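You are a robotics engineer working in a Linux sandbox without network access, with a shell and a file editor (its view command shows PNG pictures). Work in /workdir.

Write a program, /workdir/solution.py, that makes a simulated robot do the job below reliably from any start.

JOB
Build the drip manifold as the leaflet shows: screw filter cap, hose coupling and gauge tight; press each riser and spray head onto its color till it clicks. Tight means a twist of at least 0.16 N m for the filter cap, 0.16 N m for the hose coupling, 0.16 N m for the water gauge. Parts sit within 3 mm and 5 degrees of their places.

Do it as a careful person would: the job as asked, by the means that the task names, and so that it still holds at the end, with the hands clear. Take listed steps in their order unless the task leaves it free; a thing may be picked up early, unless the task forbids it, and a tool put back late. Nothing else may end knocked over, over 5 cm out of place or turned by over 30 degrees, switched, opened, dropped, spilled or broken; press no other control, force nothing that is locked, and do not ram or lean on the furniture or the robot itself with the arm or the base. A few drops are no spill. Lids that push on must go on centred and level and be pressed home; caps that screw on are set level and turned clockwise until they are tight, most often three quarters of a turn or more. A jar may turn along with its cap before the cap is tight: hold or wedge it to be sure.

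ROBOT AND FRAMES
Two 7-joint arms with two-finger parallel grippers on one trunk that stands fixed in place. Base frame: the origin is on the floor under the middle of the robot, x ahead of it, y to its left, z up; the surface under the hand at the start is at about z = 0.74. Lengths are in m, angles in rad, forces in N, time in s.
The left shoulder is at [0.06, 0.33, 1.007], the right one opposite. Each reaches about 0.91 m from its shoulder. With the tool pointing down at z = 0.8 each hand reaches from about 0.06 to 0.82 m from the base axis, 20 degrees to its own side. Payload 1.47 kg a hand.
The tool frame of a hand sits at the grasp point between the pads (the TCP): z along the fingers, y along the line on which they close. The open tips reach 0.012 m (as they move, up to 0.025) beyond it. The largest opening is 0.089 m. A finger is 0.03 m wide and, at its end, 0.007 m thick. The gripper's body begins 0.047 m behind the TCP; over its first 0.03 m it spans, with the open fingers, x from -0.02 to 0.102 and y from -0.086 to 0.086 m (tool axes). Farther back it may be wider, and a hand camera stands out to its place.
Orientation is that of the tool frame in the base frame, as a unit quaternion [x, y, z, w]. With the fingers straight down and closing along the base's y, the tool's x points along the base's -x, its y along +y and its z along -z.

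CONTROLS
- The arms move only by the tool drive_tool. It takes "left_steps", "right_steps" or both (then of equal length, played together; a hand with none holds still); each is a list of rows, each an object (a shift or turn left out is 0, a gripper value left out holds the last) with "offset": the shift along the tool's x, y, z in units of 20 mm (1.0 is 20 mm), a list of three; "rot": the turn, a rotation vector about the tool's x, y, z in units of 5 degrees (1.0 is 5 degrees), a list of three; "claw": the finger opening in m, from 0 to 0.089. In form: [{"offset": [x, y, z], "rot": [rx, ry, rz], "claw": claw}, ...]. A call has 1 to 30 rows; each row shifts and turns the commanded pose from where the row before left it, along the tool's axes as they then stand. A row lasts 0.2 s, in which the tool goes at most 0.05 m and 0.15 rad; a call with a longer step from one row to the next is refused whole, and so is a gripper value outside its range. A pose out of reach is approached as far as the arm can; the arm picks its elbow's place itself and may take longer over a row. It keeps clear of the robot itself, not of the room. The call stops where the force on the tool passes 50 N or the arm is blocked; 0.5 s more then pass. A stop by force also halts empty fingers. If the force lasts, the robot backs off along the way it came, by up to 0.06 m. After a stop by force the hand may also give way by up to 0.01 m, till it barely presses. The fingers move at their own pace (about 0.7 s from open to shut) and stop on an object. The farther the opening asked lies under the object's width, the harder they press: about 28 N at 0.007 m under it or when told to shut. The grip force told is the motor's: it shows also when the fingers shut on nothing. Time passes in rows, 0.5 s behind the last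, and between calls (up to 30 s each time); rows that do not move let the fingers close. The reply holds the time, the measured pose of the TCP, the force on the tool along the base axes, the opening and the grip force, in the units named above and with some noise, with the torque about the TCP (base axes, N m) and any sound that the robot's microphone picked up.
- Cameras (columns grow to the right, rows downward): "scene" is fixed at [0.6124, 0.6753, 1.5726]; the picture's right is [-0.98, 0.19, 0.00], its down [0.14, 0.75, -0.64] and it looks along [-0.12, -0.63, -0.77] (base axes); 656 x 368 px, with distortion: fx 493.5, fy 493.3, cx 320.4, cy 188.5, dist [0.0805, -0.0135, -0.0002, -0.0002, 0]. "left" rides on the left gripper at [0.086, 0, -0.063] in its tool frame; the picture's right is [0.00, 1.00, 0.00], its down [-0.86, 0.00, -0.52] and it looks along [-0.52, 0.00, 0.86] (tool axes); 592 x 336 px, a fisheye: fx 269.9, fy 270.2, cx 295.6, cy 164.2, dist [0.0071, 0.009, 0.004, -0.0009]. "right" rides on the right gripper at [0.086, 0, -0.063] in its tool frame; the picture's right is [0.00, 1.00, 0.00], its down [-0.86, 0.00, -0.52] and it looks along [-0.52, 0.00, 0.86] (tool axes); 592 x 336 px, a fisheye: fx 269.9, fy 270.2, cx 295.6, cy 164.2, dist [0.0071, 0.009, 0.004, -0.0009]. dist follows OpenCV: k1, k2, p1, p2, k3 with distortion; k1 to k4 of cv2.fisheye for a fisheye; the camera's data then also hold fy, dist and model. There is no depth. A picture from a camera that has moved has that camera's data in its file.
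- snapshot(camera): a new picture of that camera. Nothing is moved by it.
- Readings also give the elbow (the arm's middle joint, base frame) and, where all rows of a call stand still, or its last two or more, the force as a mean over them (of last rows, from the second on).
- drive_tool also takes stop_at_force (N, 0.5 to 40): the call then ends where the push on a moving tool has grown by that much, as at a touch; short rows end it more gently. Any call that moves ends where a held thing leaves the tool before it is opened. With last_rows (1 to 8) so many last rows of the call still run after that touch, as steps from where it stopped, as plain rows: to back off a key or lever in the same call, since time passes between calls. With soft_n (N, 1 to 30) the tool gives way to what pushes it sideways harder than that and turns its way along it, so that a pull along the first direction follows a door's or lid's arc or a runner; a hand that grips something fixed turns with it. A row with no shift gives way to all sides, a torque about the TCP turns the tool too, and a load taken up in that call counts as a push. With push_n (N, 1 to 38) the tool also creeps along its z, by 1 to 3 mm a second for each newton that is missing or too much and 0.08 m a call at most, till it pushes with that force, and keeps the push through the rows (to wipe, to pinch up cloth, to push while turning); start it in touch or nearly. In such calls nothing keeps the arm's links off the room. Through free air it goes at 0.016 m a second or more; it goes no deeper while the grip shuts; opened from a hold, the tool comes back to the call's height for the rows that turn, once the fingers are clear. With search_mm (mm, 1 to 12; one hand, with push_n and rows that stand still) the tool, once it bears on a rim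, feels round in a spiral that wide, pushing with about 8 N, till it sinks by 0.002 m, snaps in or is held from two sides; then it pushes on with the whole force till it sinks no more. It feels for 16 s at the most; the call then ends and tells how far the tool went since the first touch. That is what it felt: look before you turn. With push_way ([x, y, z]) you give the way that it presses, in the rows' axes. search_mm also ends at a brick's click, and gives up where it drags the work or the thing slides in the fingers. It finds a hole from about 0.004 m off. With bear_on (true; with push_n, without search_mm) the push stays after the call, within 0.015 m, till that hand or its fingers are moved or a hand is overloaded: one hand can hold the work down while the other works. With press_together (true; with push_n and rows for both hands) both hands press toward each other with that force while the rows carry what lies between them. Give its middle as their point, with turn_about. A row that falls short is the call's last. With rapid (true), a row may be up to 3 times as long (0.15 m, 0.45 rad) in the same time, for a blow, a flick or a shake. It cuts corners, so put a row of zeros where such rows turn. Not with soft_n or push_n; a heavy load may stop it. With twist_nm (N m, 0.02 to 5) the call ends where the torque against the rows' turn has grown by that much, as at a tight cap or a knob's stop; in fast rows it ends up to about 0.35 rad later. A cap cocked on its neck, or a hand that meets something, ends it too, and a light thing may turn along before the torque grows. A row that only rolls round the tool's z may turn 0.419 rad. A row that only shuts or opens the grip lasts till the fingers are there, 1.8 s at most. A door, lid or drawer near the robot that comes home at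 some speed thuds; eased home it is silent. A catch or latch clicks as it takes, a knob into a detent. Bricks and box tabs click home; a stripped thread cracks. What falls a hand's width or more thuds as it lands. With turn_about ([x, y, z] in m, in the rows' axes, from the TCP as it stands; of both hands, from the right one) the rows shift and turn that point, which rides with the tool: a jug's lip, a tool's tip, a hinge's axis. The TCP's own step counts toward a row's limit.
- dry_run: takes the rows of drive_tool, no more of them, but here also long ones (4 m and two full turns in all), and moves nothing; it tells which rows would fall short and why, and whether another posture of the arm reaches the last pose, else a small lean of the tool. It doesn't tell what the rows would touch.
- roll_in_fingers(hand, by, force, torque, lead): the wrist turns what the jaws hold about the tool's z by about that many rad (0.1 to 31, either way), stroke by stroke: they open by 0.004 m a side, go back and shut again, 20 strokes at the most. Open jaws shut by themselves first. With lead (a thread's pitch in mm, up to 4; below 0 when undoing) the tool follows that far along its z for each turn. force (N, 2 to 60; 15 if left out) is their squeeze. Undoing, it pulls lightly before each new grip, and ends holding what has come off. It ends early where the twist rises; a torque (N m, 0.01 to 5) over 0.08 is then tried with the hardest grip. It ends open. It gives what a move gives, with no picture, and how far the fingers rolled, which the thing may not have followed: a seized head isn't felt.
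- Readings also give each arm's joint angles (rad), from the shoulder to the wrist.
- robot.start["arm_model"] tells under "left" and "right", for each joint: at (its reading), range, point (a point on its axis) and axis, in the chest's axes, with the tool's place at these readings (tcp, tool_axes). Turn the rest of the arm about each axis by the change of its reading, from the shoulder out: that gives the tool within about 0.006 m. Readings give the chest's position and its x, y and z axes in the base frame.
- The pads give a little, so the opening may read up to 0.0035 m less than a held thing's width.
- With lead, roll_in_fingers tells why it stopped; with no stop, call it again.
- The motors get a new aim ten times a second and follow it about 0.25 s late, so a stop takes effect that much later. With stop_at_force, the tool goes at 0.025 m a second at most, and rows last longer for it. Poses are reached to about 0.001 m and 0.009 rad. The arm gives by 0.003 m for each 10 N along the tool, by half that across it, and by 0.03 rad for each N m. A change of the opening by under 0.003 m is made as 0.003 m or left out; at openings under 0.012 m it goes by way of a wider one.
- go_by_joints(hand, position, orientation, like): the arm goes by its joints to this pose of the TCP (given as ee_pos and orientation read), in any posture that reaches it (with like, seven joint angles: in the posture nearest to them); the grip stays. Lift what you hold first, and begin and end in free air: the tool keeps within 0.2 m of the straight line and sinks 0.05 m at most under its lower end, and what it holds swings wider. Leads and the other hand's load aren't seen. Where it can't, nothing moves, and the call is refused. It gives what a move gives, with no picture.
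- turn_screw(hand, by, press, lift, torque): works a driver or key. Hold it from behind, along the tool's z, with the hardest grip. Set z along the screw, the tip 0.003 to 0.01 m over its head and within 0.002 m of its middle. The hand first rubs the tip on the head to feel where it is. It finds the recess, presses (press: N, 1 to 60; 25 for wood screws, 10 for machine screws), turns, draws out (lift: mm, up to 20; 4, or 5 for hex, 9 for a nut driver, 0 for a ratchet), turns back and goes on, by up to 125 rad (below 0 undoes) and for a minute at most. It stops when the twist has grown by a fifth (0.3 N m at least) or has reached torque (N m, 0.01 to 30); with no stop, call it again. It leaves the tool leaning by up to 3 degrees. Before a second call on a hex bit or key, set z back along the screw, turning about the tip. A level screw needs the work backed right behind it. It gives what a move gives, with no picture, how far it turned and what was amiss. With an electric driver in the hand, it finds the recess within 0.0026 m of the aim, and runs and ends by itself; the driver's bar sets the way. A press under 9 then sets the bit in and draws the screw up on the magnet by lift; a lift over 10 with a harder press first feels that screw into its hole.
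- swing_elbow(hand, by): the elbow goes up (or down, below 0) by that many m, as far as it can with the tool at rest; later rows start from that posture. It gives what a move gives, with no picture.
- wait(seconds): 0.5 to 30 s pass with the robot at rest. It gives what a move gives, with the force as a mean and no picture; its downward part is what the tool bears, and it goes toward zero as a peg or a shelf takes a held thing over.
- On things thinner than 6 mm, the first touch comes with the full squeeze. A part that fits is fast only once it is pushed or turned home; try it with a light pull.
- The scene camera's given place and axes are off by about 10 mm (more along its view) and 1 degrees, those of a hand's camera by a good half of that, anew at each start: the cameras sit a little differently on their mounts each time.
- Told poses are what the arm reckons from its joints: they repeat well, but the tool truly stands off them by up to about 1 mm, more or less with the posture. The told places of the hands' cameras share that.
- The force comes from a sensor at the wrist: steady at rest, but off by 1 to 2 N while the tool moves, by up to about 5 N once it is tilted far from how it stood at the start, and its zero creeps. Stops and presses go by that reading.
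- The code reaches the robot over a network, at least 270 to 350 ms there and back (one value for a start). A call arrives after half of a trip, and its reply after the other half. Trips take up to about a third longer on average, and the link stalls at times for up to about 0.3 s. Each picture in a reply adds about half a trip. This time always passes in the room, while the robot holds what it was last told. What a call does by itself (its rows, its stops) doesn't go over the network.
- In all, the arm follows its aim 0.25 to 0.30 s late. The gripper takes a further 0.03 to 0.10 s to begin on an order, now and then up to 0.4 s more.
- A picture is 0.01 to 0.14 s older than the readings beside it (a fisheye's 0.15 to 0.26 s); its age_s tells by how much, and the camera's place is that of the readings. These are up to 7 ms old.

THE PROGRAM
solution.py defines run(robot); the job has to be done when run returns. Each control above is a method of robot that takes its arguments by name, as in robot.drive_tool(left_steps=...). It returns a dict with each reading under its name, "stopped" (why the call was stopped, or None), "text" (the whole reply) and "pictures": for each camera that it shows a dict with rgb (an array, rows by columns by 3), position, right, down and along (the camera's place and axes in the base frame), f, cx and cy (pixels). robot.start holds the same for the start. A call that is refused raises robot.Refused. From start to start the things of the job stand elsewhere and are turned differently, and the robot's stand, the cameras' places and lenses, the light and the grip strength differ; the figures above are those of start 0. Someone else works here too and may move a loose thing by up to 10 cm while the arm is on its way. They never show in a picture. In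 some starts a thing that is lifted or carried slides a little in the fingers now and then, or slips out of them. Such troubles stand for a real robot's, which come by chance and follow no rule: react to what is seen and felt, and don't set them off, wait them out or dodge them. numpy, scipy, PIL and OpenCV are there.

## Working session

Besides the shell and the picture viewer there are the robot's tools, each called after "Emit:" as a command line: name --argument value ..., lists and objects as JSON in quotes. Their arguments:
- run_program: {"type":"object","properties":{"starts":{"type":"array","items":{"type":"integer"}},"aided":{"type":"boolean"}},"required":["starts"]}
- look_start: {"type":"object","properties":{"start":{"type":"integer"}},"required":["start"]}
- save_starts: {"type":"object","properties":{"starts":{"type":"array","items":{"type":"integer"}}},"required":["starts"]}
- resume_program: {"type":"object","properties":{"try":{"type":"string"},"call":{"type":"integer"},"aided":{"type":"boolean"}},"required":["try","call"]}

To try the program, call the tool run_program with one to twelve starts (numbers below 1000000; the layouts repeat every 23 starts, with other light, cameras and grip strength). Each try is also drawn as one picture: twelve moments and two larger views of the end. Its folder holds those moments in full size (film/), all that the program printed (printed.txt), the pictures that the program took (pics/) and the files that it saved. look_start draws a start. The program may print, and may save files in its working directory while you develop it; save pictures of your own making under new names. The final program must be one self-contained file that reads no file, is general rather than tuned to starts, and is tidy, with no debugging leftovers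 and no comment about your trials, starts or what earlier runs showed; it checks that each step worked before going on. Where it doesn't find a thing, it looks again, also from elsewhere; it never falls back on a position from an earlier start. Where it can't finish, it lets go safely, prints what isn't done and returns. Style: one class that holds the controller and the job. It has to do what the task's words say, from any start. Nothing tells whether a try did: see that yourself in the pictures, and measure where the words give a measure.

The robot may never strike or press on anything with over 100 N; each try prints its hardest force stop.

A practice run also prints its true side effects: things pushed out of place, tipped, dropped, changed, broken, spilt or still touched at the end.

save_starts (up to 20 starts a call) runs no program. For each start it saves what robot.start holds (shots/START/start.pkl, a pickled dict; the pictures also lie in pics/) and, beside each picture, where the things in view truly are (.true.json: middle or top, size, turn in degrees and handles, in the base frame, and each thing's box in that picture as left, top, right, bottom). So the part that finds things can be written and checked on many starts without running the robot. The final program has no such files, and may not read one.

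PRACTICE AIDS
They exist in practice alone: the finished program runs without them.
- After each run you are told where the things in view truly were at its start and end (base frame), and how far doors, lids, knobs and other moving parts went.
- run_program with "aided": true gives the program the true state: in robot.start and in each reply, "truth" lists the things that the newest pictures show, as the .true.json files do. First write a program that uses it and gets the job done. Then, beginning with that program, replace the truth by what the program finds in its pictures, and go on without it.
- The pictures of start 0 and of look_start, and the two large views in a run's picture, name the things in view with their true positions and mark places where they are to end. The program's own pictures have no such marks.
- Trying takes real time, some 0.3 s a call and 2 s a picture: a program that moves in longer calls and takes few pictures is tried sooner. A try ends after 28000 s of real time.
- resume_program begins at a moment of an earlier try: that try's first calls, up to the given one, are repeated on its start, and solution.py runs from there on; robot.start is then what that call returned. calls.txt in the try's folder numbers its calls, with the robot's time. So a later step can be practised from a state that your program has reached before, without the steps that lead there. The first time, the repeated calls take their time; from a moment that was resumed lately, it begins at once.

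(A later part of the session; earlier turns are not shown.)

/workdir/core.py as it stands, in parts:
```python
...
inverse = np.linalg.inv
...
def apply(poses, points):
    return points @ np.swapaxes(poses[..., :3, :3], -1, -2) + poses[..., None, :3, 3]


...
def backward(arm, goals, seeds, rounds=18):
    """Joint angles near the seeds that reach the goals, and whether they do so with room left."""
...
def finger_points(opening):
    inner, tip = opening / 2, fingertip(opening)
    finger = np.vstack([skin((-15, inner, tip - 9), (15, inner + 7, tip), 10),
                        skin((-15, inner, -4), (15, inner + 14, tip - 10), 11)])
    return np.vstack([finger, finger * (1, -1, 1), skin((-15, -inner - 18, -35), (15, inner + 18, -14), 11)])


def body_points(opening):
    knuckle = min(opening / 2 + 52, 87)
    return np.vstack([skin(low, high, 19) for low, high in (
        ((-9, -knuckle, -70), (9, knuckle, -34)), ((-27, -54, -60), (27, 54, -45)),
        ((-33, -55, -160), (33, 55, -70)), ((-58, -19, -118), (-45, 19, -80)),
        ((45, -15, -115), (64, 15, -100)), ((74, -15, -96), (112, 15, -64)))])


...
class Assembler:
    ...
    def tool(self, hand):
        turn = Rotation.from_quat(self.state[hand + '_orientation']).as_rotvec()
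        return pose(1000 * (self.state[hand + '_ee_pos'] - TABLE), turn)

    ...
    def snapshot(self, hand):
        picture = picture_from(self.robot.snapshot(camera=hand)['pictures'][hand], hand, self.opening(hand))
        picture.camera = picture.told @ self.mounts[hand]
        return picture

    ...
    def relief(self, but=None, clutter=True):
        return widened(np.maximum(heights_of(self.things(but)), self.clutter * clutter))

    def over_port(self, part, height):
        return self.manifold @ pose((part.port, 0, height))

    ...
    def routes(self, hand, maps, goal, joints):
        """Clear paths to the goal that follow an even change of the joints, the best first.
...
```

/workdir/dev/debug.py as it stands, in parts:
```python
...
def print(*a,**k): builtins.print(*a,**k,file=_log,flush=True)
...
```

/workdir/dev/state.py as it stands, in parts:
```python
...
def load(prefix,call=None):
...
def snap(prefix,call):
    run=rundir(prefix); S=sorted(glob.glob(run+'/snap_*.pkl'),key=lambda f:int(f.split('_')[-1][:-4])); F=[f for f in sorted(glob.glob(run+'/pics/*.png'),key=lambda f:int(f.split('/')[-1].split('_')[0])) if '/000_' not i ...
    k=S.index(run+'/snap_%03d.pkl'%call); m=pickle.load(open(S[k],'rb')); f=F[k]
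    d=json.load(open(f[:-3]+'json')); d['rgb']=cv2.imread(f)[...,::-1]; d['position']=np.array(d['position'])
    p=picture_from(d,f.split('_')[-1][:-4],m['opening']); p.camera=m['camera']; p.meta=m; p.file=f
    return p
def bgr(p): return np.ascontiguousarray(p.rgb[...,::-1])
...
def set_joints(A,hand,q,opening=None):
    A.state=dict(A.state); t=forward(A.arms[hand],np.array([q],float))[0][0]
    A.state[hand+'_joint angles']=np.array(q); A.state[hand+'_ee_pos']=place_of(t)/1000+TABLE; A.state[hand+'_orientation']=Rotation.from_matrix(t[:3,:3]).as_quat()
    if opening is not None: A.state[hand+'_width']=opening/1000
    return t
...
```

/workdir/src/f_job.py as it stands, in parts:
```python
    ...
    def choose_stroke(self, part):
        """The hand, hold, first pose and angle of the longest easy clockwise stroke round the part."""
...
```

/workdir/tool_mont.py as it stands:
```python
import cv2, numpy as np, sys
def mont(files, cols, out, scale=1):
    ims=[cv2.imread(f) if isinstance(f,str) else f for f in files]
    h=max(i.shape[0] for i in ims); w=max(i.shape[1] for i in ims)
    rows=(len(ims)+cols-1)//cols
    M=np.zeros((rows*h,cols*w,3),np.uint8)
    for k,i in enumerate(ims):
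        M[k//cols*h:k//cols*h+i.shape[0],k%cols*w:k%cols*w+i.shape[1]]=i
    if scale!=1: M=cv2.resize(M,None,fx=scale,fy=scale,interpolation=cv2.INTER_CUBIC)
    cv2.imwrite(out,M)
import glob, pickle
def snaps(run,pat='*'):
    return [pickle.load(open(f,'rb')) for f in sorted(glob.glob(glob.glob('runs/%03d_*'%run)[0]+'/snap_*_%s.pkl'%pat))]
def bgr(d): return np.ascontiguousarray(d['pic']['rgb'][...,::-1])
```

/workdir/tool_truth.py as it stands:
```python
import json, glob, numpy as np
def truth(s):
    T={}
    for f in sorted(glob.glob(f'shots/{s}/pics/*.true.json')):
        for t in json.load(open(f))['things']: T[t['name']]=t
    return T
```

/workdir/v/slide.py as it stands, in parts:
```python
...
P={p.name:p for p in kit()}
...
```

```bash
cd /workdir && cat dev/debug.py dev/state.py dev/edit.py; cat v/cam2.py; cat src/b_shapes.py
```

```text
# ======== development only
import resource, builtins, time, pickle, traceback
_log=open('log.txt','w')
def print(*a,**k): builtins.print(*a,**k,file=_log,flush=True)
np.set_printoptions(linewidth=220,suppress=True,precision=2)
_R=Record(n=0,A=None,T={},part=None)
def _c(t): return (1000*(np.array(t['centre'])-TABLE)).round(1)
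def _d(a,b):
    m=inverse(a)@b; return np.r_[place_of(m),np.degrees(turn_of(m))]
def _wrap(name,fmt):
    f=globals()[name]
    def g(*a,**k):
        r=f(*a,**k); print('     ',name,*fmt(a,r)); return r
    globals()[name]=g
_wrap('search',lambda a,r:(a[0].name,'%.2f'%r[0],None if r[1] is None else (middle_of(a[0],r[1]),r[1][:3,2])))
_wrap('confirm',lambda a,r:('%.2f'%r[0],middle_of(a[0],r[1]),'moved',middle_of(a[0],r[1])-middle_of(a[0],a[1]),'axis',r[1][:3,2],round(a[1][:3,2]@r[1][:3,2],3)))
_wrap('refit',lambda a,r:('%.2f'%r[0],_d(a[1],r[1])[[0,1,2,5]],'at',r[1][:2,3],'%.2f'%np.degrees(turn_of(r[1])[2])))
_rh=refit_hold
def refit_hold(*a): r=_rh(*a); _R.H.append(r); return r
class Proxy:
    def __init__(s,r): s.r=r; s.start=r.start; s.Refused=r.Refused
    def __getattr__(s,name):
        def f(**k):
            _R.n+=1; r=getattr(s.r,name)(**k)
            if name=='dry_run' and 'fall short' in r['text']: print(_R.n,'dry_run',r['text'][:400].replace('\n',' '))
            elif name=='snapshot':
                T={t['name']:t for t in r.get('truth',())}; _R.T.update(T); _R.now=T; m=T.get('drip manifold'); t=_R.part and T.get(_R.part.name)
                print(_R.n,'snapshot',k['camera'],*(['TRUE man',_c(m)[:2],m['yaw']] if m else []),*(['TRUE part',_c(t),t['yaw'],t['tilt']] if t else []))
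            elif name!='dry_run':
                h=k.get('hand') or [x for x in HANDS if x+'_steps' in k][0]
                extra=[l for l in r['text'].split('\n') if l and not l.startswith(('left','right','chest','time','stops so far'))]
                print(_R.n,h[0],len(k.get(h+'_steps',())),{a:(round(b,2) if isinstance(b,float) else b) for a,b in k.items() if 'steps' not in a and a not in('push_way','soft_n')} or '','t',r['time'],(1000*(r[h+'_ee_pos']-TABLE)).round(1),'F',np.array(r[h+'_wrist_force']),'T',np.array(r[h+'_torque']),'w %.1f'%(1000*r[h+'_width']),'q',np.array(r[h+'_joint angles']) if len(k.get(h+'_steps',()))>8 else r[h+'_joint angles'][6],extra or '')
            return r
        return f
class Debug(Assembler):
    def advance(s,part):
        _R.part=part
        print('==',part.name,part.state,'call',_R.n,'t',s.state['time'],'cpu %.0f'%time.process_time())
        pickle.dump({k:v for k,v in vars(s).items() if k not in('robot','state','table','clutter','survey','fit')},open('state_%03d.pkl'%_R.n,'wb'))
        return Assembler.advance(s,part)
    def locate(s,P,G):
        r=Assembler.locate(s,P,G); print('      calibrate',r,len(P),r and place_of(s.manifold),*(_d(np.eye(4),m) for m in s.mounts.values())); return r
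    def survey(s):
        Assembler.survey(s); pickle.dump((np.packbits(s.table),np.packbits(s.clutter>0)),open('maps.pkl','wb'))
    def snapshot(s,hand):
        p=Assembler.snapshot(s,hand)
        pickle.dump(dict(opening=s.opening(hand),camera=p.camera,manifold=s.manifold,held=s.held and (s.held.part.name,s.held.hold),parts={q.name:(q.state,q.at) for q in s.parts}),open('snap_%03d.pkl'%_R.n,'wb'))
        return p
    def check_hold(s,p):
        h=s.held; part=h.part; old=h.hold; _R.H=[]; Assembler.check_hold(s,p); t=_R.now.get(part.name)
        print('      hold',np.array([e[0] for e in _R.H]),middle_of(part,h.hold)-middle_of(part,old),'%.1f'%np.degrees(turn_of(h.hold@inverse(old)))[1],'SLID' if len(_R.H)>4 else '',*(['true-old',apply(inverse(p.tool),_c(t)[None])[0]-middle_of(part,old),'tilt %.0f'%np.degrees(np.arccos(min(1,(p.tool@old)[2,2]))),t['tilt']] if t else []))
    def choose_pick(s,part):
        w=Assembler.choose_pick(s,part); print('   pick',w.hand,'width',w.width,round(w.opening-w.width),'slant',round(np.degrees(np.arctan2(w.hold[0,2],-w.hold[2,2]))),'direct',w.direct,'clutter',w.clutter,'z',w.tool[:3,2],w.joints); return w
    def choose_stroke(s,part):
        w=Assembler.choose_stroke(s,part); print('   stroke',w.hand,'slant',round(np.degrees(np.arctan2(w.hold[0,2],-w.hold[2,2]))),'angle %.2f'%w.angle,w.joints); return w
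    def choose_place(s,maps):
        r=Assembler.choose_place(s,maps); print('   place',middle_of(s.held.part,r[0]),r[0][:3,2],'z',r[1][:3,2]); return r
    def push_down(s,hand,force,bias):
        Assembler.push_down(s,hand,force,bias)
        if s.held: p=s.held.part; print('      foot',place_of(inverse(s.over_port(p,p.rim))@pose(s.foot())),'tilt %.1f'%np.degrees(np.arccos(min(1,(s.tool(hand)@s.held.hold)[2,2]))))
def run(robot):
    _R.A=A=Debug(Proxy(robot))
    try:
        if RESUME:
            vars(A).update(pickle.load(open(RESUME+'/state_%03d.pkl'%CALL,'rb'))); t,c=pickle.load(open(RESUME+'/maps.pkl','rb')); _R.n=CALL
            for old,new in zip(A.parts,kit()): vars(old).update({k:v for k,v in vars(new).items() if k not in('state','at','turned')})
            A.table=np.unpackbits(t)[:SPOTS[...,0].size].reshape(SPOTS.shape[:2])>0; A.clutter=np.int16(55)*np.unpackbits(c).reshape(MAP_SIZE); A.survey=lambda:pickle.dump((t,c),open('maps.pkl','wb'))
            pass
        A.build()
    except Exception: print(traceback.format_exc())
    print('END t',A.state['time'],'cpu %.0f'%time.process_time(),'rss',resource.getrusage(0).ru_maxrss//1024)
    builtins.print(''.join(l for l in open('log.txt') if l.startswith(('Setback','Giving','Not done','The mani','END','Trying','Traceback')))[-500:])
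# offline Assembler from a saved state: A=load('021_start0',call=None)
import glob,json,pickle,time,os
exec(open('core.py').read())
from tool_mont import mont
from tool_truth import truth
np.set_printoptions(linewidth=200,suppress=True,precision=2)
def rundir(p): return sorted(glob.glob('runs/'+p+'*'),key=len)[0]
class Fake:
    def __init__(s,start): s.start=start; s.Refused=KeyError
def load(prefix,call=None):
    run=rundir(prefix); s=int(run.split('start')[1])%23
    A=Assembler(Fake(pickle.load(open(f'shots/{s}/start.pkl','rb'))))
    f=sorted(glob.glob(run+'/state_*.pkl'),key=lambda f:int(f.split('_')[-1][:-4]))[-1] if call is None else run+'/state_%03d.pkl'%call
    vars(A).update(pickle.load(open(f,'rb'))); t,c=pickle.load(open(run+'/maps.pkl','rb'))
    for old,new in zip(A.parts,kit()): vars(old).update({k:v for k,v in vars(new).items() if k not in('state','at')})
    A.table=np.unpackbits(t)[:SPOTS[...,0].size].reshape(SPOTS.shape[:2])>0; A.clutter=np.int16(55)*np.unpackbits(c).reshape(MAP_SIZE)
    A.P={p.name:p for p in A.parts}
    return A
def topmap(A,centre=None,r=None,k=1):
    h=heights_of(A.things()); im=np.full(h.shape+(3,),60,np.uint8)
    im[np.kron(A.table,np.ones((2,2)))>0]=(150,180,200); im[A.clutter>0]=(200,120,200)
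    c=cv2.applyColorMap(np.uint8(np.clip(h*2,0,255)),cv2.COLORMAP_JET); im[h>0]=c[h>0]
    if centre is not None:
        i,j=cells_of(np.array(centre,float)); r=int(r/2); im=im[max(i-r,0):i+r,max(j-r,0):j+r]
    return cv2.resize(np.ascontiguousarray(im[::-1,::-1]),None,fx=k,fy=k,interpolation=cv2.INTER_NEAREST)
def snap(prefix,call):
    run=rundir(prefix); S=sorted(glob.glob(run+'/snap_*.pkl'),key=lambda f:int(f.split('_')[-1][:-4])); F=[f for f in sorted(glob.glob(run+'/pics/*.png'),key=lambda f:int(f.split('/')[-1].split('_')[0])) if '/000_' not in f and 'scene' not in f]
    k=S.index(run+'/snap_%03d.pkl'%call); m=pickle.load(open(S[k],'rb')); f=F[k]
    d=json.load(open(f[:-3]+'json')); d['rgb']=cv2.imread(f)[...,::-1]; d['position']=np.array(d['position'])
    p=picture_from(d,f.split('_')[-1][:-4],m['opening']); p.camera=m['camera']; p.meta=m; p.file=f
    return p
def bgr(p): return np.ascontiguousarray(p.rgb[...,::-1])
def draw(picture,shape,at,k=4,roi=None,in_the_way=(),size=None):
    e=outline(shape,inverse(picture.camera)@at,picture,in_the_way)
    im=np.clip(picture.rgb*picture.gains*175,0,255).astype(np.uint8)[...,::-1]
    if not len(e.points): return np.zeros((size or 50,size or 50,3),np.uint8)
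    lo=e.pixels.min(0)-8; hi=e.pixels.max(0)+8
    if roi is not None: c=project(picture,apply(inverse(picture.camera)@at,np.array([roi[0]],float)))[0]; lo=c-roi[1]; hi=c+roi[1]
    if size: c=(lo+hi)/2; r=(hi-lo).max()/2; lo=c-r; hi=c+r; k=size/(2*r)
    out=cv2.warpAffine(np.ascontiguousarray(im),np.array([[k,0,-k*lo[0]],[0,k,-k*lo[1]]]),tuple(int(round(v)) for v in (hi-lo)*k),flags=cv2.INTER_CUBIC)
    miss,w=search_edges(picture,e,2)
    for u,ww in zip(e.pixels,w): cv2.circle(out,tuple(int(round(v*8)) for v in (u-lo)*k),9,(255,255,255) if ww>.4 else (255,0,255),-1,cv2.LINE_AA,3)
    return out
def survey_pics(prefix):
    run=rundir(prefix); first=min(int(f.split('_')[-1][:-4]) for f in glob.glob(run+'/state_*.pkl')); A=load(prefix,first)
    P=[snap(prefix,c) for c in sorted(int(f.split('_')[-1][:-4]) for f in glob.glob(run+'/snap_*.pkl')) if c<=first]
    for p in P: p.camera=p.told@A.mounts[p.hand]
    return A,P
def tpose(t): return pose((*(1000*np.array(t['centre'][:2])),0))@about(Z,t['yaw'])
def set_joints(A,hand,q,opening=None):
    A.state=dict(A.state); t=forward(A.arms[hand],np.array([q],float))[0][0]
    A.state[hand+'_joint angles']=np.array(q); A.state[hand+'_ee_pos']=place_of(t)/1000+TABLE; A.state[hand+'_orientation']=Rotation.from_matrix(t[:3,:3]).as_quat()
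    if opening is not None: A.state[hand+'_width']=opening/1000
    return t
def why_routes(A,hand,maps,goal,joints):
    import inspect
    src=open('core.py').read(); i=src.index('    def routes('); j=src.index('    def follow(')
    import textwrap; code=textwrap.dedent(src[i:j]).replace("        if reached.all() and not intrusion","        print(level,'unreached',np.flatnonzero(~reached),'of',len(reached),'hit',np.flatnonzero(intrusion(maps,points,2))[[0,-1]] if intrusion(maps,points,2).any() else '',len(points),intrusion(maps,points,2).max().round())\n        if reached.all() and not intrusion")
    g=dict(globals()); exec(code,g); return g['routes'](A,hand,maps,goal,joints)
import re
def sub(f,a,b,n=1):
    s=open('/workdir/src/'+f+'.py').read(); assert s.count(a)>=1,(f,a); assert n!=1 or s.count(a)==1,(f,a,s.count(a)); open('/workdir/src/'+f+'.py','w').write(s.replace(a,b))
def between(f,a,b,new):
    s=open('/workdir/src/'+f+'.py').read(); i=s.index(a); j=s.index(b,i+1) if b else len(s); open('/workdir/src/'+f+'.py','w').write(s[:i]+new+s[j:])
exec(open('dev/state.py').read())
for s in range(26):
    st=pickle.load(open(f'shots/{s}/start.pkl','rb')); A=Assembler(Fake(st)); out=[]
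    for h in HANDS:
        p=picture_from(st['pictures'][h],h,89); m=inverse(A.tool(h))@p.tool
        out+=[place_of(m).round(1),np.degrees(turn_of(m)).round(1)]
    print(s,*out)

# ---------------------------------------------------------------- the things of the job

def lathe(*corners, at=np.eye(4)):
    """A turned piece: corners (height, radius, paint of the face that follows) about its z."""
    profile = np.array([corner[:2] for corner in corners], float)
    middle = (profile[:, 0].min() + profile[:, 0].max()) / 2
    return Record(pose=at, profile=profile, paints=[corner[2] for corner in corners[:-1]],
                  middle=np.array([0, 0, middle, 1]), size=length(profile - (middle, 0)).max())


def box(low, high, paint='unknown', at=np.eye(4)):
    bounds = np.array([low, high], float)
    return Record(pose=at, profile=None, bounds=bounds, paints=[paint],
                  middle=np.append(bounds.mean(0), 1), size=length(bounds[1] - bounds[0]) / 2)


def moved(shape, by):
    return [Record(**{**vars(piece), 'pose': by @ piece.pose}) for piece in shape]


def convex_bits(piece):
    """The corners of convex bodies that make up the piece."""
    if piece.profile is None:
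        across, along, up = piece.bounds.T
        levels = np.linspace(*up, int((up[1] - up[0]) / 8) + 2)
        rings = np.array([grid(across, along, (level,)) for level in levels])
    else:
        circle = about(Z, np.arange(0, 360, 22.5))[:, :3, 0]
        rings = piece.profile[:, None, 1:] * circle + piece.profile[:, None, :1] * Z
    return apply(piece.pose, np.concatenate([rings[:-1], rings[1:]], 1))


# ---------------------------------------------------------------- the height map

CELL = 2.0
MAP_CORNER = np.array([100.0, -700.0])
MAP_SIZE = (500, 700)


def cells_of(points):
    cells = np.rint((points[..., :2] - MAP_CORNER) / CELL).astype(int)
    return np.clip(cells[..., 0], 0, MAP_SIZE[0] - 1), np.clip(cells[..., 1], 0, MAP_SIZE[1] - 1)


def heights_of(shape):
    """The shape seen from above, as the height of its top in every cell of the map."""
    heights = np.zeros(MAP_SIZE, np.int16)
    bits = [bit for piece in shape for bit in convex_bits(piece)]
    for bit in sorted(bits, key=lambda bit: bit[:, 2].max()):
        hull = cv2.convexHull(np.stack(cells_of(bit)[::-1], 1).astype(np.int32))
        cv2.fillConvexPoly(heights, hull, int(round(bit[:, 2].max())))
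    return heights


def widened(heights):
    """Copies of the map with everything on it grown by some margins."""
    maps = {0: heights}
    for k in range(1, 41):
        heights = cv2.dilate(heights, cv2.getStructuringElement(
            cv2.MORPH_CROSS if k % 2 else cv2.MORPH_RECT, (3, 3)))
        if k * CELL in (2, 6, 16, 56, 80):
            maps[k * CELL] = heights
    return maps


def intrusion(maps, points, margin, on_table=False):
    """How deep the deepest of each set of points lies within the margin round things."""
    heights = maps[margin][cells_of(points)]
    floor = heights + (margin * (heights > 0) if on_table else margin)
    return np.maximum(floor - points[..., 2], 0).max(-1)


def nearness(maps, points, least, liked, on_table=False):
    """A cost that grows as points come nearer to things than is liked, and is inf within the least margin."""
    cost = np.minimum(intrusion(maps, points, liked, on_table) / (liked - least), 1.5)
    return np.where(intrusion(maps, points, least, on_table) > 0, np.inf, cost)
```

```bash
cd /workdir && ls runs | tail -15; ./lg 033_start30 148 175 | cut -c1-260; cat lg; cat v/sb.py
```

```text
031_start37
031_start38
031_start82
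032_start32
033_start26
033_start28
033_start30
033_start40
033_start42
033_start43
033_start44
033_start45
033_start48
033_start49
033_start60
148 l 3 t 279.5 [467.9 145.7 62.2] F [-0.3 -0.1 -0.4] w 29.9
== hose coupling held call 148 t 279.5 cpu 29
150 l 25 t 286.1 [636.3 81.5 112.9] F [-0.5 0. -0.2] w 29.9 q [-0.35 1.06 0.6 1.35 0.78 1.31 -2.17] 
151 TRUE man [632. -85.] -90.0 TRUE part [632. 65. 119.] 75.0 1
 hold [0.79 0.61 0.64 0.31] [0. -0.17 0.] 0.0 true-old [0.97 -0.59 -0.68] tilt 0 1
 refit 0.62 [-1.06 -0.39 -0. 0.11] at [631.35 -84.19] -89.88
152 l 4 {'saf': 4} t 288.8 [636.3 82.1 93.4] F [-0.4 -0.1 -0.4] w 29.9
153 TRUE man [632. -85.] -90.0 TRUE part [632. 65. 99.] 75.0 1
 hold [0.78 0.6 0.65 0.26] [0. -0.01 0.] 0.0 true-old [1.04 -0.6 -0.42] tilt 0 1
 refit 0.56 [-0.16 0.21 -0. -0.07] at [631.56 -84.03] -89.95
154 l 2 {'saf': 4} t 290.9 [635.9 83.3 91.9] F [-0.2 -0.2 -0.3] w 29.9
155 l 6 {'push_n': 4.7} t 292.9 [635.9 82.7 85.4] F [-2.3 0.6 5.] w 29.9
 foot [0.12 -0.1 -2.19] tilt 0.2
156 l 1 t 294.7 [636. 82.7 85.4] F [-0.3 0. 0.3] w 36.0
157 l 4 t 296.4 [635.9 83.8 138.] F [-0.4 0.1 0.3] w 36.0
== hose coupling set call 157 t 296.4 cpu 29
 stroke left slant 0 angle 5.24 [0.69 0.67 -0.35 1.44 0.24 1.07 2.56]
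159 l 30 t 304.1 [612.1 70.4 169.3] F [0.1 0.1 0.3] w 36.0 q [0.43 0.64 -0.12 1.31 0.33 1.35 1.52] 
160 l 12 t 307.4 [631.7 65.2 121.1] F [0.1 0.1 0.3] w 36.0 q [0.69 0.68 -0.35 1.43 0.25 1.08 2.56] 
161 l 1 t 308.5 [631.7 65.6 121.2] F [0.1 0.2 0.4] w 38.9
162 TRUE man [632. -79.] -90.0 TRUE part [558. 38. 13.] -57.0 104
 refit 0.67 [-4.35 0.12 0. -0.18] at [631.68 -79.68] -90.13
Setback: the hose coupling is not on its port.
== hose coupling lost call 162 t 308.5 cpu 29
164 l 30 t 316.6 [630.6 74.7 230.3] F [0. 0.3 0.3] w 38.9 q [0.14 0.47 0.3 1.46 0. 1.12 -0.91] 
165 TRUE man [632. -79.] -90.0 TRUE part [558. 38. 13.] -57.0 104
 search hose coupling 0.69 (array([559.06, 36.85, 13.1]), array([0.96, 0.11, -0.24]))
== hose coupling loose call 165 t 316.6 cpu 30
 pick left width 30 11 slant -100 direct False clutter True z [-0.07 -0.01 -1.] [0.22 0.56 0.37 1.7 -0.18 0.98 -2.39]
167 l 17 t 322.6 [551.3 36.7 94.] F [-0.2 -0.1 0.4] w 38.9 q [0.09 0.59 0.52 1.7 -0.28 0.99 -2.32] 
168 l 1 t 324.2 [551.3 36.7 94.] F [-0.1 -0.1 0.4] w 42.1
169 TRUE man [632. -79.] -90.0 TRUE part [558. 38. 13.] -57.0 104
 confirm 0.68 [558.34 36.95 13.1] moved [-0.72 0.1 -0.] axis [0.96 0.13 -0.24] 1.0
170 l 6 {'saf': 5} t 327.8 [551.4 36.7 53.5] F [-0.2 0. 0.5] w 42.1
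171 TRUE man [632. -79.] -90.0 TRUE part [558. 38. 13.] -57.0 104
 confirm 0.63 [557.84 36.06 13.1] moved [-0.5 -0.89 -0.] axis [0.96 0.14 -0.24] 1.0
172 l 4 {'saf': 5} t 330.6 [550.8 36. 28.7] F [0. -0.2 0.3] w 42.1
173 l 1 t 331.9 [550.9 35.9 29.] F [0.1 0. 0.8] w 29.5
174 TRUE man [632. -79.] -90.0 TRUE part [559. 37. 13.] -56.0 104
175 l 3 t 334.1 [550.8 35.9 59.1] F [-0.2 0. -0.4] w 29.5
#!/bin/bash
# lg RUN [from-call to-call] : compact log
f=$(ls -d /workdir/runs/$1*|head -1)/log.txt
awk -v a=${2:-0} -v b=${3:-99999} '{ if ($1 ~ /^[0-9]+$/) n=$1+0; else if ($1=="==") {for(i=1;i<=NF;i++) if($i=="call") n=$(i+1)+0.5}; if (n>=a && n<=b) print }' $f | sed -E 's/ T \[[^]]*\]//; s/ q -?[0-9.]+ ?$//; s/ +/ /g; s/\[ /[/g; s/ \]/]/g; s/ snapshot (left|right)//; s/stop_at_force/saf/' | cut -c1-${W:-190}
import sys,glob,re
for r in sorted(glob.glob('runs/'+sys.argv[1]+'*'),key=lambda r:int(r.split('start')[1])):
    n=0; out=[]; last=None
    for l in open(r+'/log.txt'):
        if l[:1].isdigit(): n=int(l.split()[0])
        s=None
        if l.startswith(('Setback','Trying')): s=l.split(': ',1)[1].strip().replace('the ','').replace('spray ','')[:-1]
        elif 'passed 50' in l or 'too high' in l or ('stopped in row' in l and 'as much as was asked' not in l and 'twist' not in l and 'torque' not in l): s='STOP '+l.split('hand): ')[-1][:30]
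        if s:
            if s==last: out[-1]+=',%d'%n
            else: out.append('%s @%d'%(s,n))
            last=s
    print(r[5:],'; '.join(out)[:600])
```

```bash
cd /workdir && ls runs/033_start30 | head -30; ls runs/033_start30/film; grep -n "^15[5-9]\|^16[0-2]" runs/033_start30/calls.txt | cut -c1-600; grep -n "^15[5-9] \|^16[0-2] " runs/033_start30/log.txt | cut -c1-500
```

```text
calls.txt
film
film.png
log.txt
maps.pkl
pics
printed.txt
snap_005.pkl
snap_008.pkl
snap_011.pkl
snap_014.pkl
snap_017.pkl
snap_020.pkl
snap_023.pkl
snap_028.pkl
snap_031.pkl
snap_034.pkl
snap_037.pkl
snap_040.pkl
snap_043.pkl
snap_046.pkl
snap_050.pkl
snap_052.pkl
snap_058.pkl
snap_061.pkl
snap_065.pkl
snap_067.pkl
snap_070.pkl
snap_074.pkl
snap_076.pkl
00_0s.png
01_39s.png
02_97s.png
03_143s.png
04_206s.png
05_291s.png
06_403s.png
07_564s.png
08_785s.png
09_923s.png
10_1078s.png
11_1216s.png
155:155 292.9 s drive_tool
156:156 294.7 s drive_tool
157:157 296.4 s drive_tool
158:158 297.2 s dry_run
159:159 304.1 s drive_tool
160:160 307.4 s drive_tool
161:161 308.5 s drive_tool
162:162 308.9 s snapshot
192:155 l 6 {'push_n': 4.7} t 292.9 [635.9  82.7  85.4] F [-2.3  0.6  5. ] T [0.   0.04 0.05] w 29.9 q -2.199 
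194:156 l 1  t 294.7 [636.   82.7  85.4] F [-0.3  0.   0.3] T [ 0.02 -0.04  0.06] w 36.0 q -2.199 
195:157 l 4  t 296.4 [635.9  83.8 138. ] F [-0.4  0.1  0.3] T [ 0.02 -0.04  0.07] w 36.0 q -2.143 
198:159 l 30  t 304.1 [612.1  70.4 169.3] F [0.1 0.1 0.3] T [-0.01  0.    0.  ] w 36.0 q [ 0.43  0.64 -0.12  1.31  0.33  1.35  1.52] 
199:160 l 12  t 307.4 [631.7  65.2 121.1] F [0.1 0.1 0.3] T [-0.02  0.    0.  ] w 36.0 q [ 0.69  0.68 -0.35  1.43  0.25  1.08  2.56] 
200:161 l 1  t 308.5 [631.7  65.6 121.2] F [0.1 0.2 0.4] T [-0.02  0.01  0.  ] w 38.9 q 2.564 
201:162 snapshot left TRUE man [632. -79.] -90.0 TRUE part [558.  38.  13.] -57.0 104
```

```bash
cd /workdir && cat > v/k30.py <<'E'
exec(open('dev/state.py').read())
A=load('033_start30',157); part=A.P['hose coupling']
import re
l=[x for x in open('runs/033_start30/log.txt') if x.startswith('150 ')][0]; print(l)
q=np.array([-0.35,1.06,0.6,1.35,0.78,1.31,-2.17])
s=snap('033_start30',153); hold=s.meta['held'][1]
print('hold',hold)
t=s.tool.copy(); t[:3,3]=(635.9,83.8,138); print(t)
j,ok=backward(A.arms['left'],t[None],q); print(j,ok)
set_joints(A,'left',j[0],36)
st=A.choose_stroke(part); goal=A.over_port(part,part.seat+25)@st.spin@inverse(st.hold)
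R=A.routes('left',A.relief(),goal,st.joints)
p=R[0]; print(len(R),len(p))
inv=inverse(part.at)
for k,T in enumerate(p):
    f=apply(inv@T,finger_points(36)); b=apply(inv@T,body_points(36))
    def d(P): return np.hypot(np.maximum(np.hypot(P[:,0],P[:,1])-9,0),np.maximum(P[:,2]-40,0)).min()
    print(k,T[:3,3].round(),T[:3,2].round(2),T[:3,0].round(2),'%.1f %.1f'%(d(f),d(b)))
E
./py v/k30.py
```

```text
150 l 25  t 286.1 [636.3  81.5 112.9] F [-0.5  0.  -0.2] T [ 0.06 -0.05  0.08] w 29.9 q [-0.35  1.06  0.6   1.35  0.78  1.31 -2.17] 

hold [[ 0.26  0.    0.97 -9.7 ]
 [-0.   -1.    0.   -0.08]
 [ 0.97 -0.   -0.26 20.59]
 [ 0.    0.    0.    1.  ]]
[[ -0.07  -0.96  -0.25 635.9 ]
 [ -0.25   0.26  -0.93  83.8 ]
 [  0.97  -0.    -0.26 138.  ]
 [  0.     0.     0.     1.  ]]
[[-0.37  1.01  0.61  1.37  0.79  1.32 -2.14]] [ True]
6 42
0 [636.  84. 138.] [-0.25 -0.93 -0.26] [-0.07 -0.25  0.97] 10.8 52.2
1 [636.  84. 170.] [-0.25 -0.93 -0.26] [-0.07 -0.25  0.97] 39.4 74.1
2 [632.  80. 170.] [-0.27 -0.92 -0.29] [ 0.04 -0.31  0.95] 35.9 71.9
3 [628.  76. 170.] [-0.28 -0.9  -0.33] [ 0.15 -0.38  0.91] 32.2 68.8
4 [624.  74. 170.] [-0.3  -0.88 -0.36] [ 0.25 -0.44  0.86] 28.9 65.0
5 [621.  71. 170.] [-0.31 -0.86 -0.4 ] [ 0.34 -0.49  0.8 ] 26.4 61.2
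6 [617.  69. 170.] [-0.32 -0.84 -0.43] [ 0.43 -0.54  0.72] 24.7 56.9
7 [614.  67. 170.] [-0.33 -0.82 -0.46] [ 0.52 -0.57  0.64] 23.2 53.2
8 [611.  66. 170.] [-0.34 -0.8  -0.5 ] [ 0.59 -0.59  0.54] 22.2 50.8
9 [609.  65. 170.] [-0.35 -0.78 -0.53] [ 0.66 -0.6   0.44] 23.0 49.5
10 [606.  64. 170.] [-0.35 -0.75 -0.56] [ 0.73 -0.6   0.34] 25.8 49.6
11 [604.  63. 170.] [-0.36 -0.72 -0.59] [ 0.78 -0.58  0.24] 27.0 50.3
12 [603.  63. 170.] [-0.36 -0.7  -0.62] [ 0.83 -0.55  0.13] 27.1 51.3
13 [601.  63. 170.] [-0.37 -0.67 -0.64] [ 0.86 -0.5   0.03] 26.0 54.1
14 [600.  63. 170.] [-0.37 -0.64 -0.67] [ 0.89 -0.44 -0.06] 25.7 57.7
15 [599.  63. 170.] [-0.37 -0.62 -0.7 ] [ 0.91 -0.38 -0.15] 26.6 61.8
16 [598.  64. 170.] [-0.37 -0.59 -0.72] [ 0.93 -0.3  -0.23] 27.9 66.4
17 [598.  64. 170.] [-0.36 -0.56 -0.75] [ 0.93 -0.21 -0.3 ] 29.5 71.3
18 [597.  65. 170.] [-0.36 -0.53 -0.77] [ 0.93 -0.11 -0.36] 31.6 74.9
19 [597.  66. 170.] [-0.35 -0.5  -0.79] [ 0.92 -0.01 -0.4 ] 34.1 78.6
20 [598.  66. 170.] [-0.34 -0.47 -0.81] [ 0.9   0.1  -0.44] 36.1 81.3
21 [598.  67. 170.] [-0.34 -0.44 -0.83] [ 0.87  0.2  -0.46] 37.8 83.4
22 [599.  68. 170.] [-0.33 -0.41 -0.85] [ 0.83  0.31 -0.47] 39.6 85.1
23 [600.  68. 170.] [-0.32 -0.38 -0.87] [ 0.78  0.41 -0.47] 36.9 85.8
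24 [601.  69. 170.] [-0.3  -0.35 -0.88] [ 0.73  0.51 -0.45] 34.2 86.5
25 [603.  70. 170.] [-0.29 -0.33 -0.9 ] [ 0.67  0.61 -0.43] 32.1 86.6
26 [604.  70. 170.] [-0.27 -0.3  -0.91] [ 0.6   0.69 -0.41] 30.4 86.4
27 [606.  71. 170.] [-0.26 -0.27 -0.93] [ 0.52  0.77 -0.37] 29.4 85.7
28 [608.  71. 170.] [-0.24 -0.24 -0.94] [ 0.44  0.84 -0.33] 28.8 85.4
29 [610.  71. 170.] [-0.22 -0.22 -0.95] [ 0.35  0.89 -0.29] 28.4 85.6
30 [612.  71. 170.] [-0.2  -0.19 -0.96] [ 0.25  0.94 -0.24] 28.4 86.1
31 [614.  71. 170.] [-0.18 -0.17 -0.97] [ 0.15  0.97 -0.2 ] 28.7 87.0
32 [616.  71. 170.] [-0.16 -0.14 -0.98] [ 0.05  0.99 -0.15] 29.7 88.1
33 [618.  71. 170.] [-0.14 -0.12 -0.98] [-0.05  0.99 -0.11] 30.8 89.4
34 [620.  70. 170.] [-0.12 -0.1  -0.99] [-0.16  0.98 -0.08] 31.6 90.5
35 [623.  70. 170.] [-0.1  -0.08 -0.99] [-0.26  0.96 -0.05] 32.7 91.4
36 [625.  69. 170.] [-0.07 -0.06 -1.  ] [-0.36  0.93 -0.03] 33.3 92.0
37 [627.  68. 170.] [-0.05 -0.04 -1.  ] [-0.46  0.89 -0.01] 33.9 92.5
38 [629.  67. 170.] [-0.02 -0.02 -1.  ] [-0.56  0.83 -0.  ] 34.9 93.2
39 [631.  66. 170.] [ 0.  0. -1.] [-0.64  0.77  0.  ] 35.9 93.2
40 [631.  66. 146.] [-0.  0. -1.] [-0.64  0.77  0.  ] 14.4 69.3
41 [631.  66. 122.] [-0.  0. -1.] [-0.64  0.77  0.  ] 9.7 45.4
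```

View /workdir/runs/033_start30/film/05_291s.png

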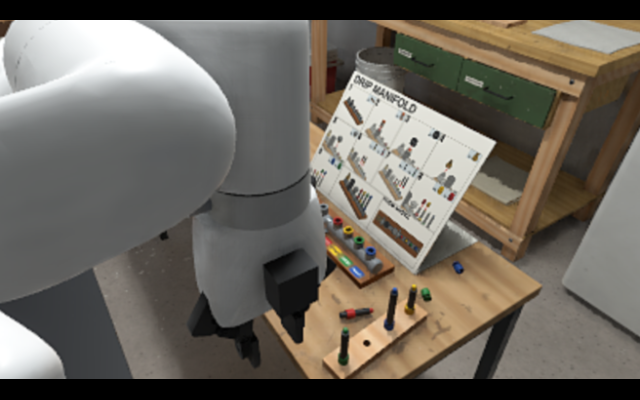

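```bash
cd /workdir && cat mk.sh && cat > solution.py <<'E'
import numpy as np
def run(robot):
    for cam in ('left','right','scene'):
        r=robot.snapshot(camera=cam)
        for t in r.get('truth',()):
            if t['name'] in ('hose coupling','drip manifold'): print(cam,t['name'],t['centre'],t['yaw'],t['tilt'])
E
```

```text
#!/bin/bash
# mk.sh [final | RUN CALL]
cd /workdir
cat src/a_geometry.py src/b_shapes.py src/b2_parts.py src/c_vision.py src/d_finding.py src/e_motion.py src/f_job.py > core.py
if [ "$1" = final ]; then cp core.py solution.py; else
 { cat core.py; if [ -n "$1" ]; then echo "RESUME,CALL='$(ls -d /workdir/runs/$1*|head -1)',$2"; else echo "RESUME=None"; fi; cat dev/debug.py; [ -n "$3" ] && cat dev/$3.py; } > solution.py; fi
python3 -m py_compile solution.py && wc -l core.py
```

Emit:
resume_program --try "033_start30" --call 157 --aided true

```text
start 30: the program ran to its end; ended at 298 s after 3 calls; force stops 0; side effects: none; picture: runs/034_start30/film.png
truly, at the start (base frame, m): drip manifold middle [0.632, -0.085, 0.78], turned -90.0 degrees; filter screen middle [0.533, 0.187, 0.763], turned 167.0 degrees; filter cap middle [0.436, -0.076, 0.754], turned -110.0 degrees; hose coupling middle [0.469, 0.145, 0.753], turned -40.0 degrees; water gauge middle [0.496, 0.262, 0.759], turned -163.0 degrees; red riser middle [0.542, -0.311, 0.748], turned -86.0 degrees; red spray head middle [0.67, 0.155, 0.748], turned -35.0 degrees; yellow riser middle [0.619, -0.367, 0.787], turned -84.0 degrees; yellow spray head middle [0.503, -0.11, 0.748], turned 75.0 degrees; green riser middle [0.458, -0.382, 0.795], turned -84.0 degrees; green spray head middle [0.682, -0.349, 0.748], turned -121.0 degrees; blue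 riser middle [0.566, -0.372, 0.802], turned -84.0 degrees; blue spray head middle [0.789, -0.332, 0.748], turned 67.0 degrees; gauge block middle [0.505, 0.02, 0.748], turned -90.0 degrees; riser block middle [0.539, -0.374, 0.749], turned -84.0 degrees; thumb nut middle [0.49, 0.363, 0.747], turned -90.0 degrees
truly, at the end (base frame, m): drip manifold middle [0.632, -0.079, 0.78], turned -90.0 degrees; filter cap middle [0.633, 0.006, 0.824], turned -49.0 degrees; hose coupling middle [0.558, 0.038, 0.753], turned -57.0 degrees; water gauge middle [0.496, 0.262, 0.759], turned -163.0 degrees; red riser middle [0.542, -0.311, 0.748], turned -86.0 degrees; yellow riser middle [0.619, -0.367, 0.787], turned -84.0 degrees; yellow spray head middle [0.503, -0.11, 0.748], turned 75.0 degrees; green riser middle [0.458, -0.382, 0.795], turned -84.0 degrees; green spray head middle [0.682, -0.349, 0.748], turned -121.0 degrees; blue riser middle [0.566, -0.372, 0.802], turned -84.0 degrees; blue spray head middle [0.789, -0.332, 0.748], turned 67.0 degrees; gauge block middle [0.505, 0.02, 0.748], turned -90.0 degrees; manifold leaflet middle [0.799, -0.085, 0.873], turned -90.0 degrees; riser block middle [0.539, -0.374, 0.749], turned -84.0 degrees
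left drip manifold [0.632, -0.079, 0.78] -90.0 0
left hose coupling [0.558, 0.038, 0.753] -57.0 104
right drip manifold [0.632, -0.079, 0.78] -90.0 0
right hose coupling [0.558, 0.038, 0.753] -57.0 104
scene drip manifold [0.632, -0.079, 0.78] -90.0 0
scene hose coupling [0.558, 0.038, 0.753] -57.0 104
```

Emit:
resume_program --try "033_start30" --call 159 --aided true

```text
start 30: the program ran to its end; ended at 306 s after 3 calls; force stops 0; side effects: none; picture: runs/035_start30/film.png
truly, at the start (base frame, m): drip manifold middle [0.632, -0.085, 0.78], turned -90.0 degrees; filter screen middle [0.533, 0.187, 0.763], turned 167.0 degrees; filter cap middle [0.436, -0.076, 0.754], turned -110.0 degrees; hose coupling middle [0.469, 0.145, 0.753], turned -40.0 degrees; water gauge middle [0.496, 0.262, 0.759], turned -163.0 degrees; red riser middle [0.542, -0.311, 0.748], turned -86.0 degrees; red spray head middle [0.67, 0.155, 0.748], turned -35.0 degrees; yellow riser middle [0.619, -0.367, 0.787], turned -84.0 degrees; yellow spray head middle [0.503, -0.11, 0.748], turned 75.0 degrees; green riser middle [0.458, -0.382, 0.795], turned -84.0 degrees; green spray head middle [0.682, -0.349, 0.748], turned -121.0 degrees; blue riser middle [0.566, -0.372, 0.802], turned -84.0 degrees; blue spray head middle [0.789, -0.332, 0.748], turned 67.0 degrees; gauge block middle [0.505, 0.02, 0.748], turned -90.0 degrees; riser block middle [0.539, -0.374, 0.749], turned -84.0 degrees; thumb nut middle [0.49, 0.363, 0.747], turned -90.0 degrees
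truly, at the end (base frame, m): drip manifold middle [0.632, -0.079, 0.78], turned -90.0 degrees; filter cap middle [0.633, 0.006, 0.824], turned -49.0 degrees; hose coupling middle [0.558, 0.038, 0.753], turned -57.0 degrees; water gauge middle [0.496, 0.262, 0.759], turned -163.0 degrees; red riser middle [0.542, -0.311, 0.748], turned -86.0 degrees; red spray head middle [0.67, 0.155, 0.748], turned -35.0 degrees; yellow riser middle [0.619, -0.367, 0.787], turned -84.0 degrees; yellow spray head middle [0.503, -0.11, 0.748], turned 75.0 degrees; green riser middle [0.458, -0.382, 0.795], turned -84.0 degrees; green spray head middle [0.682, -0.349, 0.748], turned -121.0 degrees; blue riser middle [0.566, -0.372, 0.802], turned -84.0 degrees; blue spray head middle [0.789, -0.332, 0.748], turned 67.0 degrees; gauge block middle [0.505, 0.02, 0.748], turned -90.0 degrees; manifold leaflet middle [0.799, -0.085, 0.873], turned -90.0 degrees; riser block middle [0.539, -0.374, 0.749], turned -84.0 degrees
left drip manifold [0.632, -0.079, 0.78] -90.0 0
left hose coupling [0.558, 0.038, 0.753] -57.0 104
right drip manifold [0.632, -0.079, 0.78] -90.0 0
right hose coupling [0.558, 0.038, 0.753] -57.0 104
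scene drip manifold [0.632, -0.079, 0.78] -90.0 0
scene hose coupling [0.558, 0.038, 0.753] -57.0 104
```

Emit:
resume_program --try "033_start30" --call 156 --aided true

```text
start 30: the program ran to its end; ended at 297 s after 3 calls; force stops 0; side effects: none; picture: runs/036_start30/film.png
truly, at the start (base frame, m): drip manifold middle [0.632, -0.085, 0.78], turned -90.0 degrees; filter screen middle [0.533, 0.187, 0.763], turned 167.0 degrees; filter cap middle [0.436, -0.076, 0.754], turned -110.0 degrees; hose coupling middle [0.469, 0.145, 0.753], turned -40.0 degrees; water gauge middle [0.496, 0.262, 0.759], turned -163.0 degrees; red riser middle [0.542, -0.311, 0.748], turned -86.0 degrees; red spray head middle [0.67, 0.155, 0.748], turned -35.0 degrees; yellow riser middle [0.619, -0.367, 0.787], turned -84.0 degrees; yellow spray head middle [0.503, -0.11, 0.748], turned 75.0 degrees; green riser middle [0.458, -0.382, 0.795], turned -84.0 degrees; green spray head middle [0.682, -0.349, 0.748], turned -121.0 degrees; blue riser middle [0.566, -0.372, 0.802], turned -84.0 degrees; blue spray head middle [0.789, -0.332, 0.748], turned 67.0 degrees; gauge block middle [0.505, 0.02, 0.748], turned -90.0 degrees; riser block middle [0.539, -0.374, 0.749], turned -84.0 degrees; thumb nut middle [0.49, 0.363, 0.747], turned -90.0 degrees
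truly, at the end (base frame, m): drip manifold middle [0.632, -0.079, 0.78], turned -90.0 degrees; filter cap middle [0.633, 0.006, 0.824], turned -49.0 degrees; hose coupling middle [0.558, 0.038, 0.753], turned -57.0 degrees; red riser middle [0.542, -0.311, 0.748], turned -86.0 degrees; yellow riser middle [0.619, -0.367, 0.787], turned -84.0 degrees; yellow spray head middle [0.503, -0.11, 0.748], turned 75.0 degrees; green riser middle [0.458, -0.382, 0.795], turned -84.0 degrees; green spray head middle [0.682, -0.349, 0.748], turned -121.0 degrees; blue riser middle [0.566, -0.372, 0.802], turned -84.0 degrees; blue spray head middle [0.789, -0.332, 0.748], turned 67.0 degrees; gauge block middle [0.505, 0.02, 0.748], turned -90.0 degrees; manifold leaflet middle [0.799, -0.085, 0.873], turned -90.0 degrees; riser block middle [0.539, -0.374, 0.749], turned -84.0 degrees
left drip manifold [0.632, -0.079, 0.78] -90.0 0
left hose coupling [0.559, 0.033, 0.753] -66.0 104
right drip manifold [0.632, -0.079, 0.78] -90.0 0
right hose coupling [0.558, 0.038, 0.753] -57.0 104
scene drip manifold [0.632, -0.079, 0.78] -90.0 0
scene hose coupling [0.558, 0.038, 0.753] -57.0 104
```

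Emit:
resume_program --try "033_start30" --call 155 --aided true

```text
start 30: the program ran to its end; ended at 295 s after 3 calls; force stops 0; side effects: wj dr coupling is still touched; picture: runs/037_start30/film.png
truly, at the start (base frame, m): drip manifold middle [0.632, -0.085, 0.78], turned -90.0 degrees; filter screen middle [0.533, 0.187, 0.763], turned 167.0 degrees; filter cap middle [0.436, -0.076, 0.754], turned -110.0 degrees; hose coupling middle [0.469, 0.145, 0.753], turned -40.0 degrees; water gauge middle [0.496, 0.262, 0.759], turned -163.0 degrees; red riser middle [0.542, -0.311, 0.748], turned -86.0 degrees; red spray head middle [0.67, 0.155, 0.748], turned -35.0 degrees; yellow riser middle [0.619, -0.367, 0.787], turned -84.0 degrees; yellow spray head middle [0.503, -0.11, 0.748], turned 75.0 degrees; green riser middle [0.458, -0.382, 0.795], turned -84.0 degrees; green spray head middle [0.682, -0.349, 0.748], turned -121.0 degrees; blue riser middle [0.566, -0.372, 0.802], turned -84.0 degrees; blue spray head middle [0.789, -0.332, 0.748], turned 67.0 degrees; gauge block middle [0.505, 0.02, 0.748], turned -90.0 degrees; riser block middle [0.539, -0.374, 0.749], turned -84.0 degrees; thumb nut middle [0.49, 0.363, 0.747], turned -90.0 degrees
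truly, at the end (base frame, m): drip manifold middle [0.632, -0.079, 0.78], turned -90.0 degrees; filter cap middle [0.633, 0.006, 0.824], turned -49.0 degrees; hose coupling middle [0.632, 0.065, 0.832], turned 75.0 degrees; red riser middle [0.542, -0.311, 0.748], turned -86.0 degrees; yellow riser middle [0.619, -0.367, 0.787], turned -84.0 degrees; yellow spray head middle [0.503, -0.11, 0.748], turned 75.0 degrees; green riser middle [0.458, -0.382, 0.795], turned -84.0 degrees; green spray head middle [0.682, -0.349, 0.748], turned -121.0 degrees; blue riser middle [0.566, -0.372, 0.802], turned -84.0 degrees; blue spray head middle [0.789, -0.332, 0.748], turned 67.0 degrees; gauge block middle [0.505, 0.02, 0.748], turned -90.0 degrees; manifold leaflet middle [0.799, -0.085, 0.873], turned -90.0 degrees; riser block middle [0.539, -0.374, 0.749], turned -84.0 degrees
left drip manifold [0.632, -0.079, 0.78] -90.0 0
left hose coupling [0.631, 0.065, 0.832] 75.0 2
right drip manifold [0.632, -0.079, 0.78] -90.0 0
right hose coupling [0.632, 0.065, 0.832] 75.0 2
scene drip manifold [0.632, -0.079, 0.78] -90.0 0
scene hose coupling [0.632, 0.065, 0.832] 75.0 2
```

```bash
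cd /workdir && ls runs/037_start30/pics; cat > v/m.py <<'E'
exec(open('dev/state.py').read())
F=sorted(glob.glob('runs/037_start30/pics/*left.png'))
a=cv2.imread(F[-1]); b=bgr(snap('033_start30',153))
cv2.imwrite('v/a.png',cv2.resize(np.vstack([b,a]),None,fx=1.6,fy=1.6,interpolation=cv2.INTER_CUBIC))
E
./py v/m.py
```

```text
187_left.json
187_left.png
188_right.json
188_right.png
189_scene.json
189_scene.png
```

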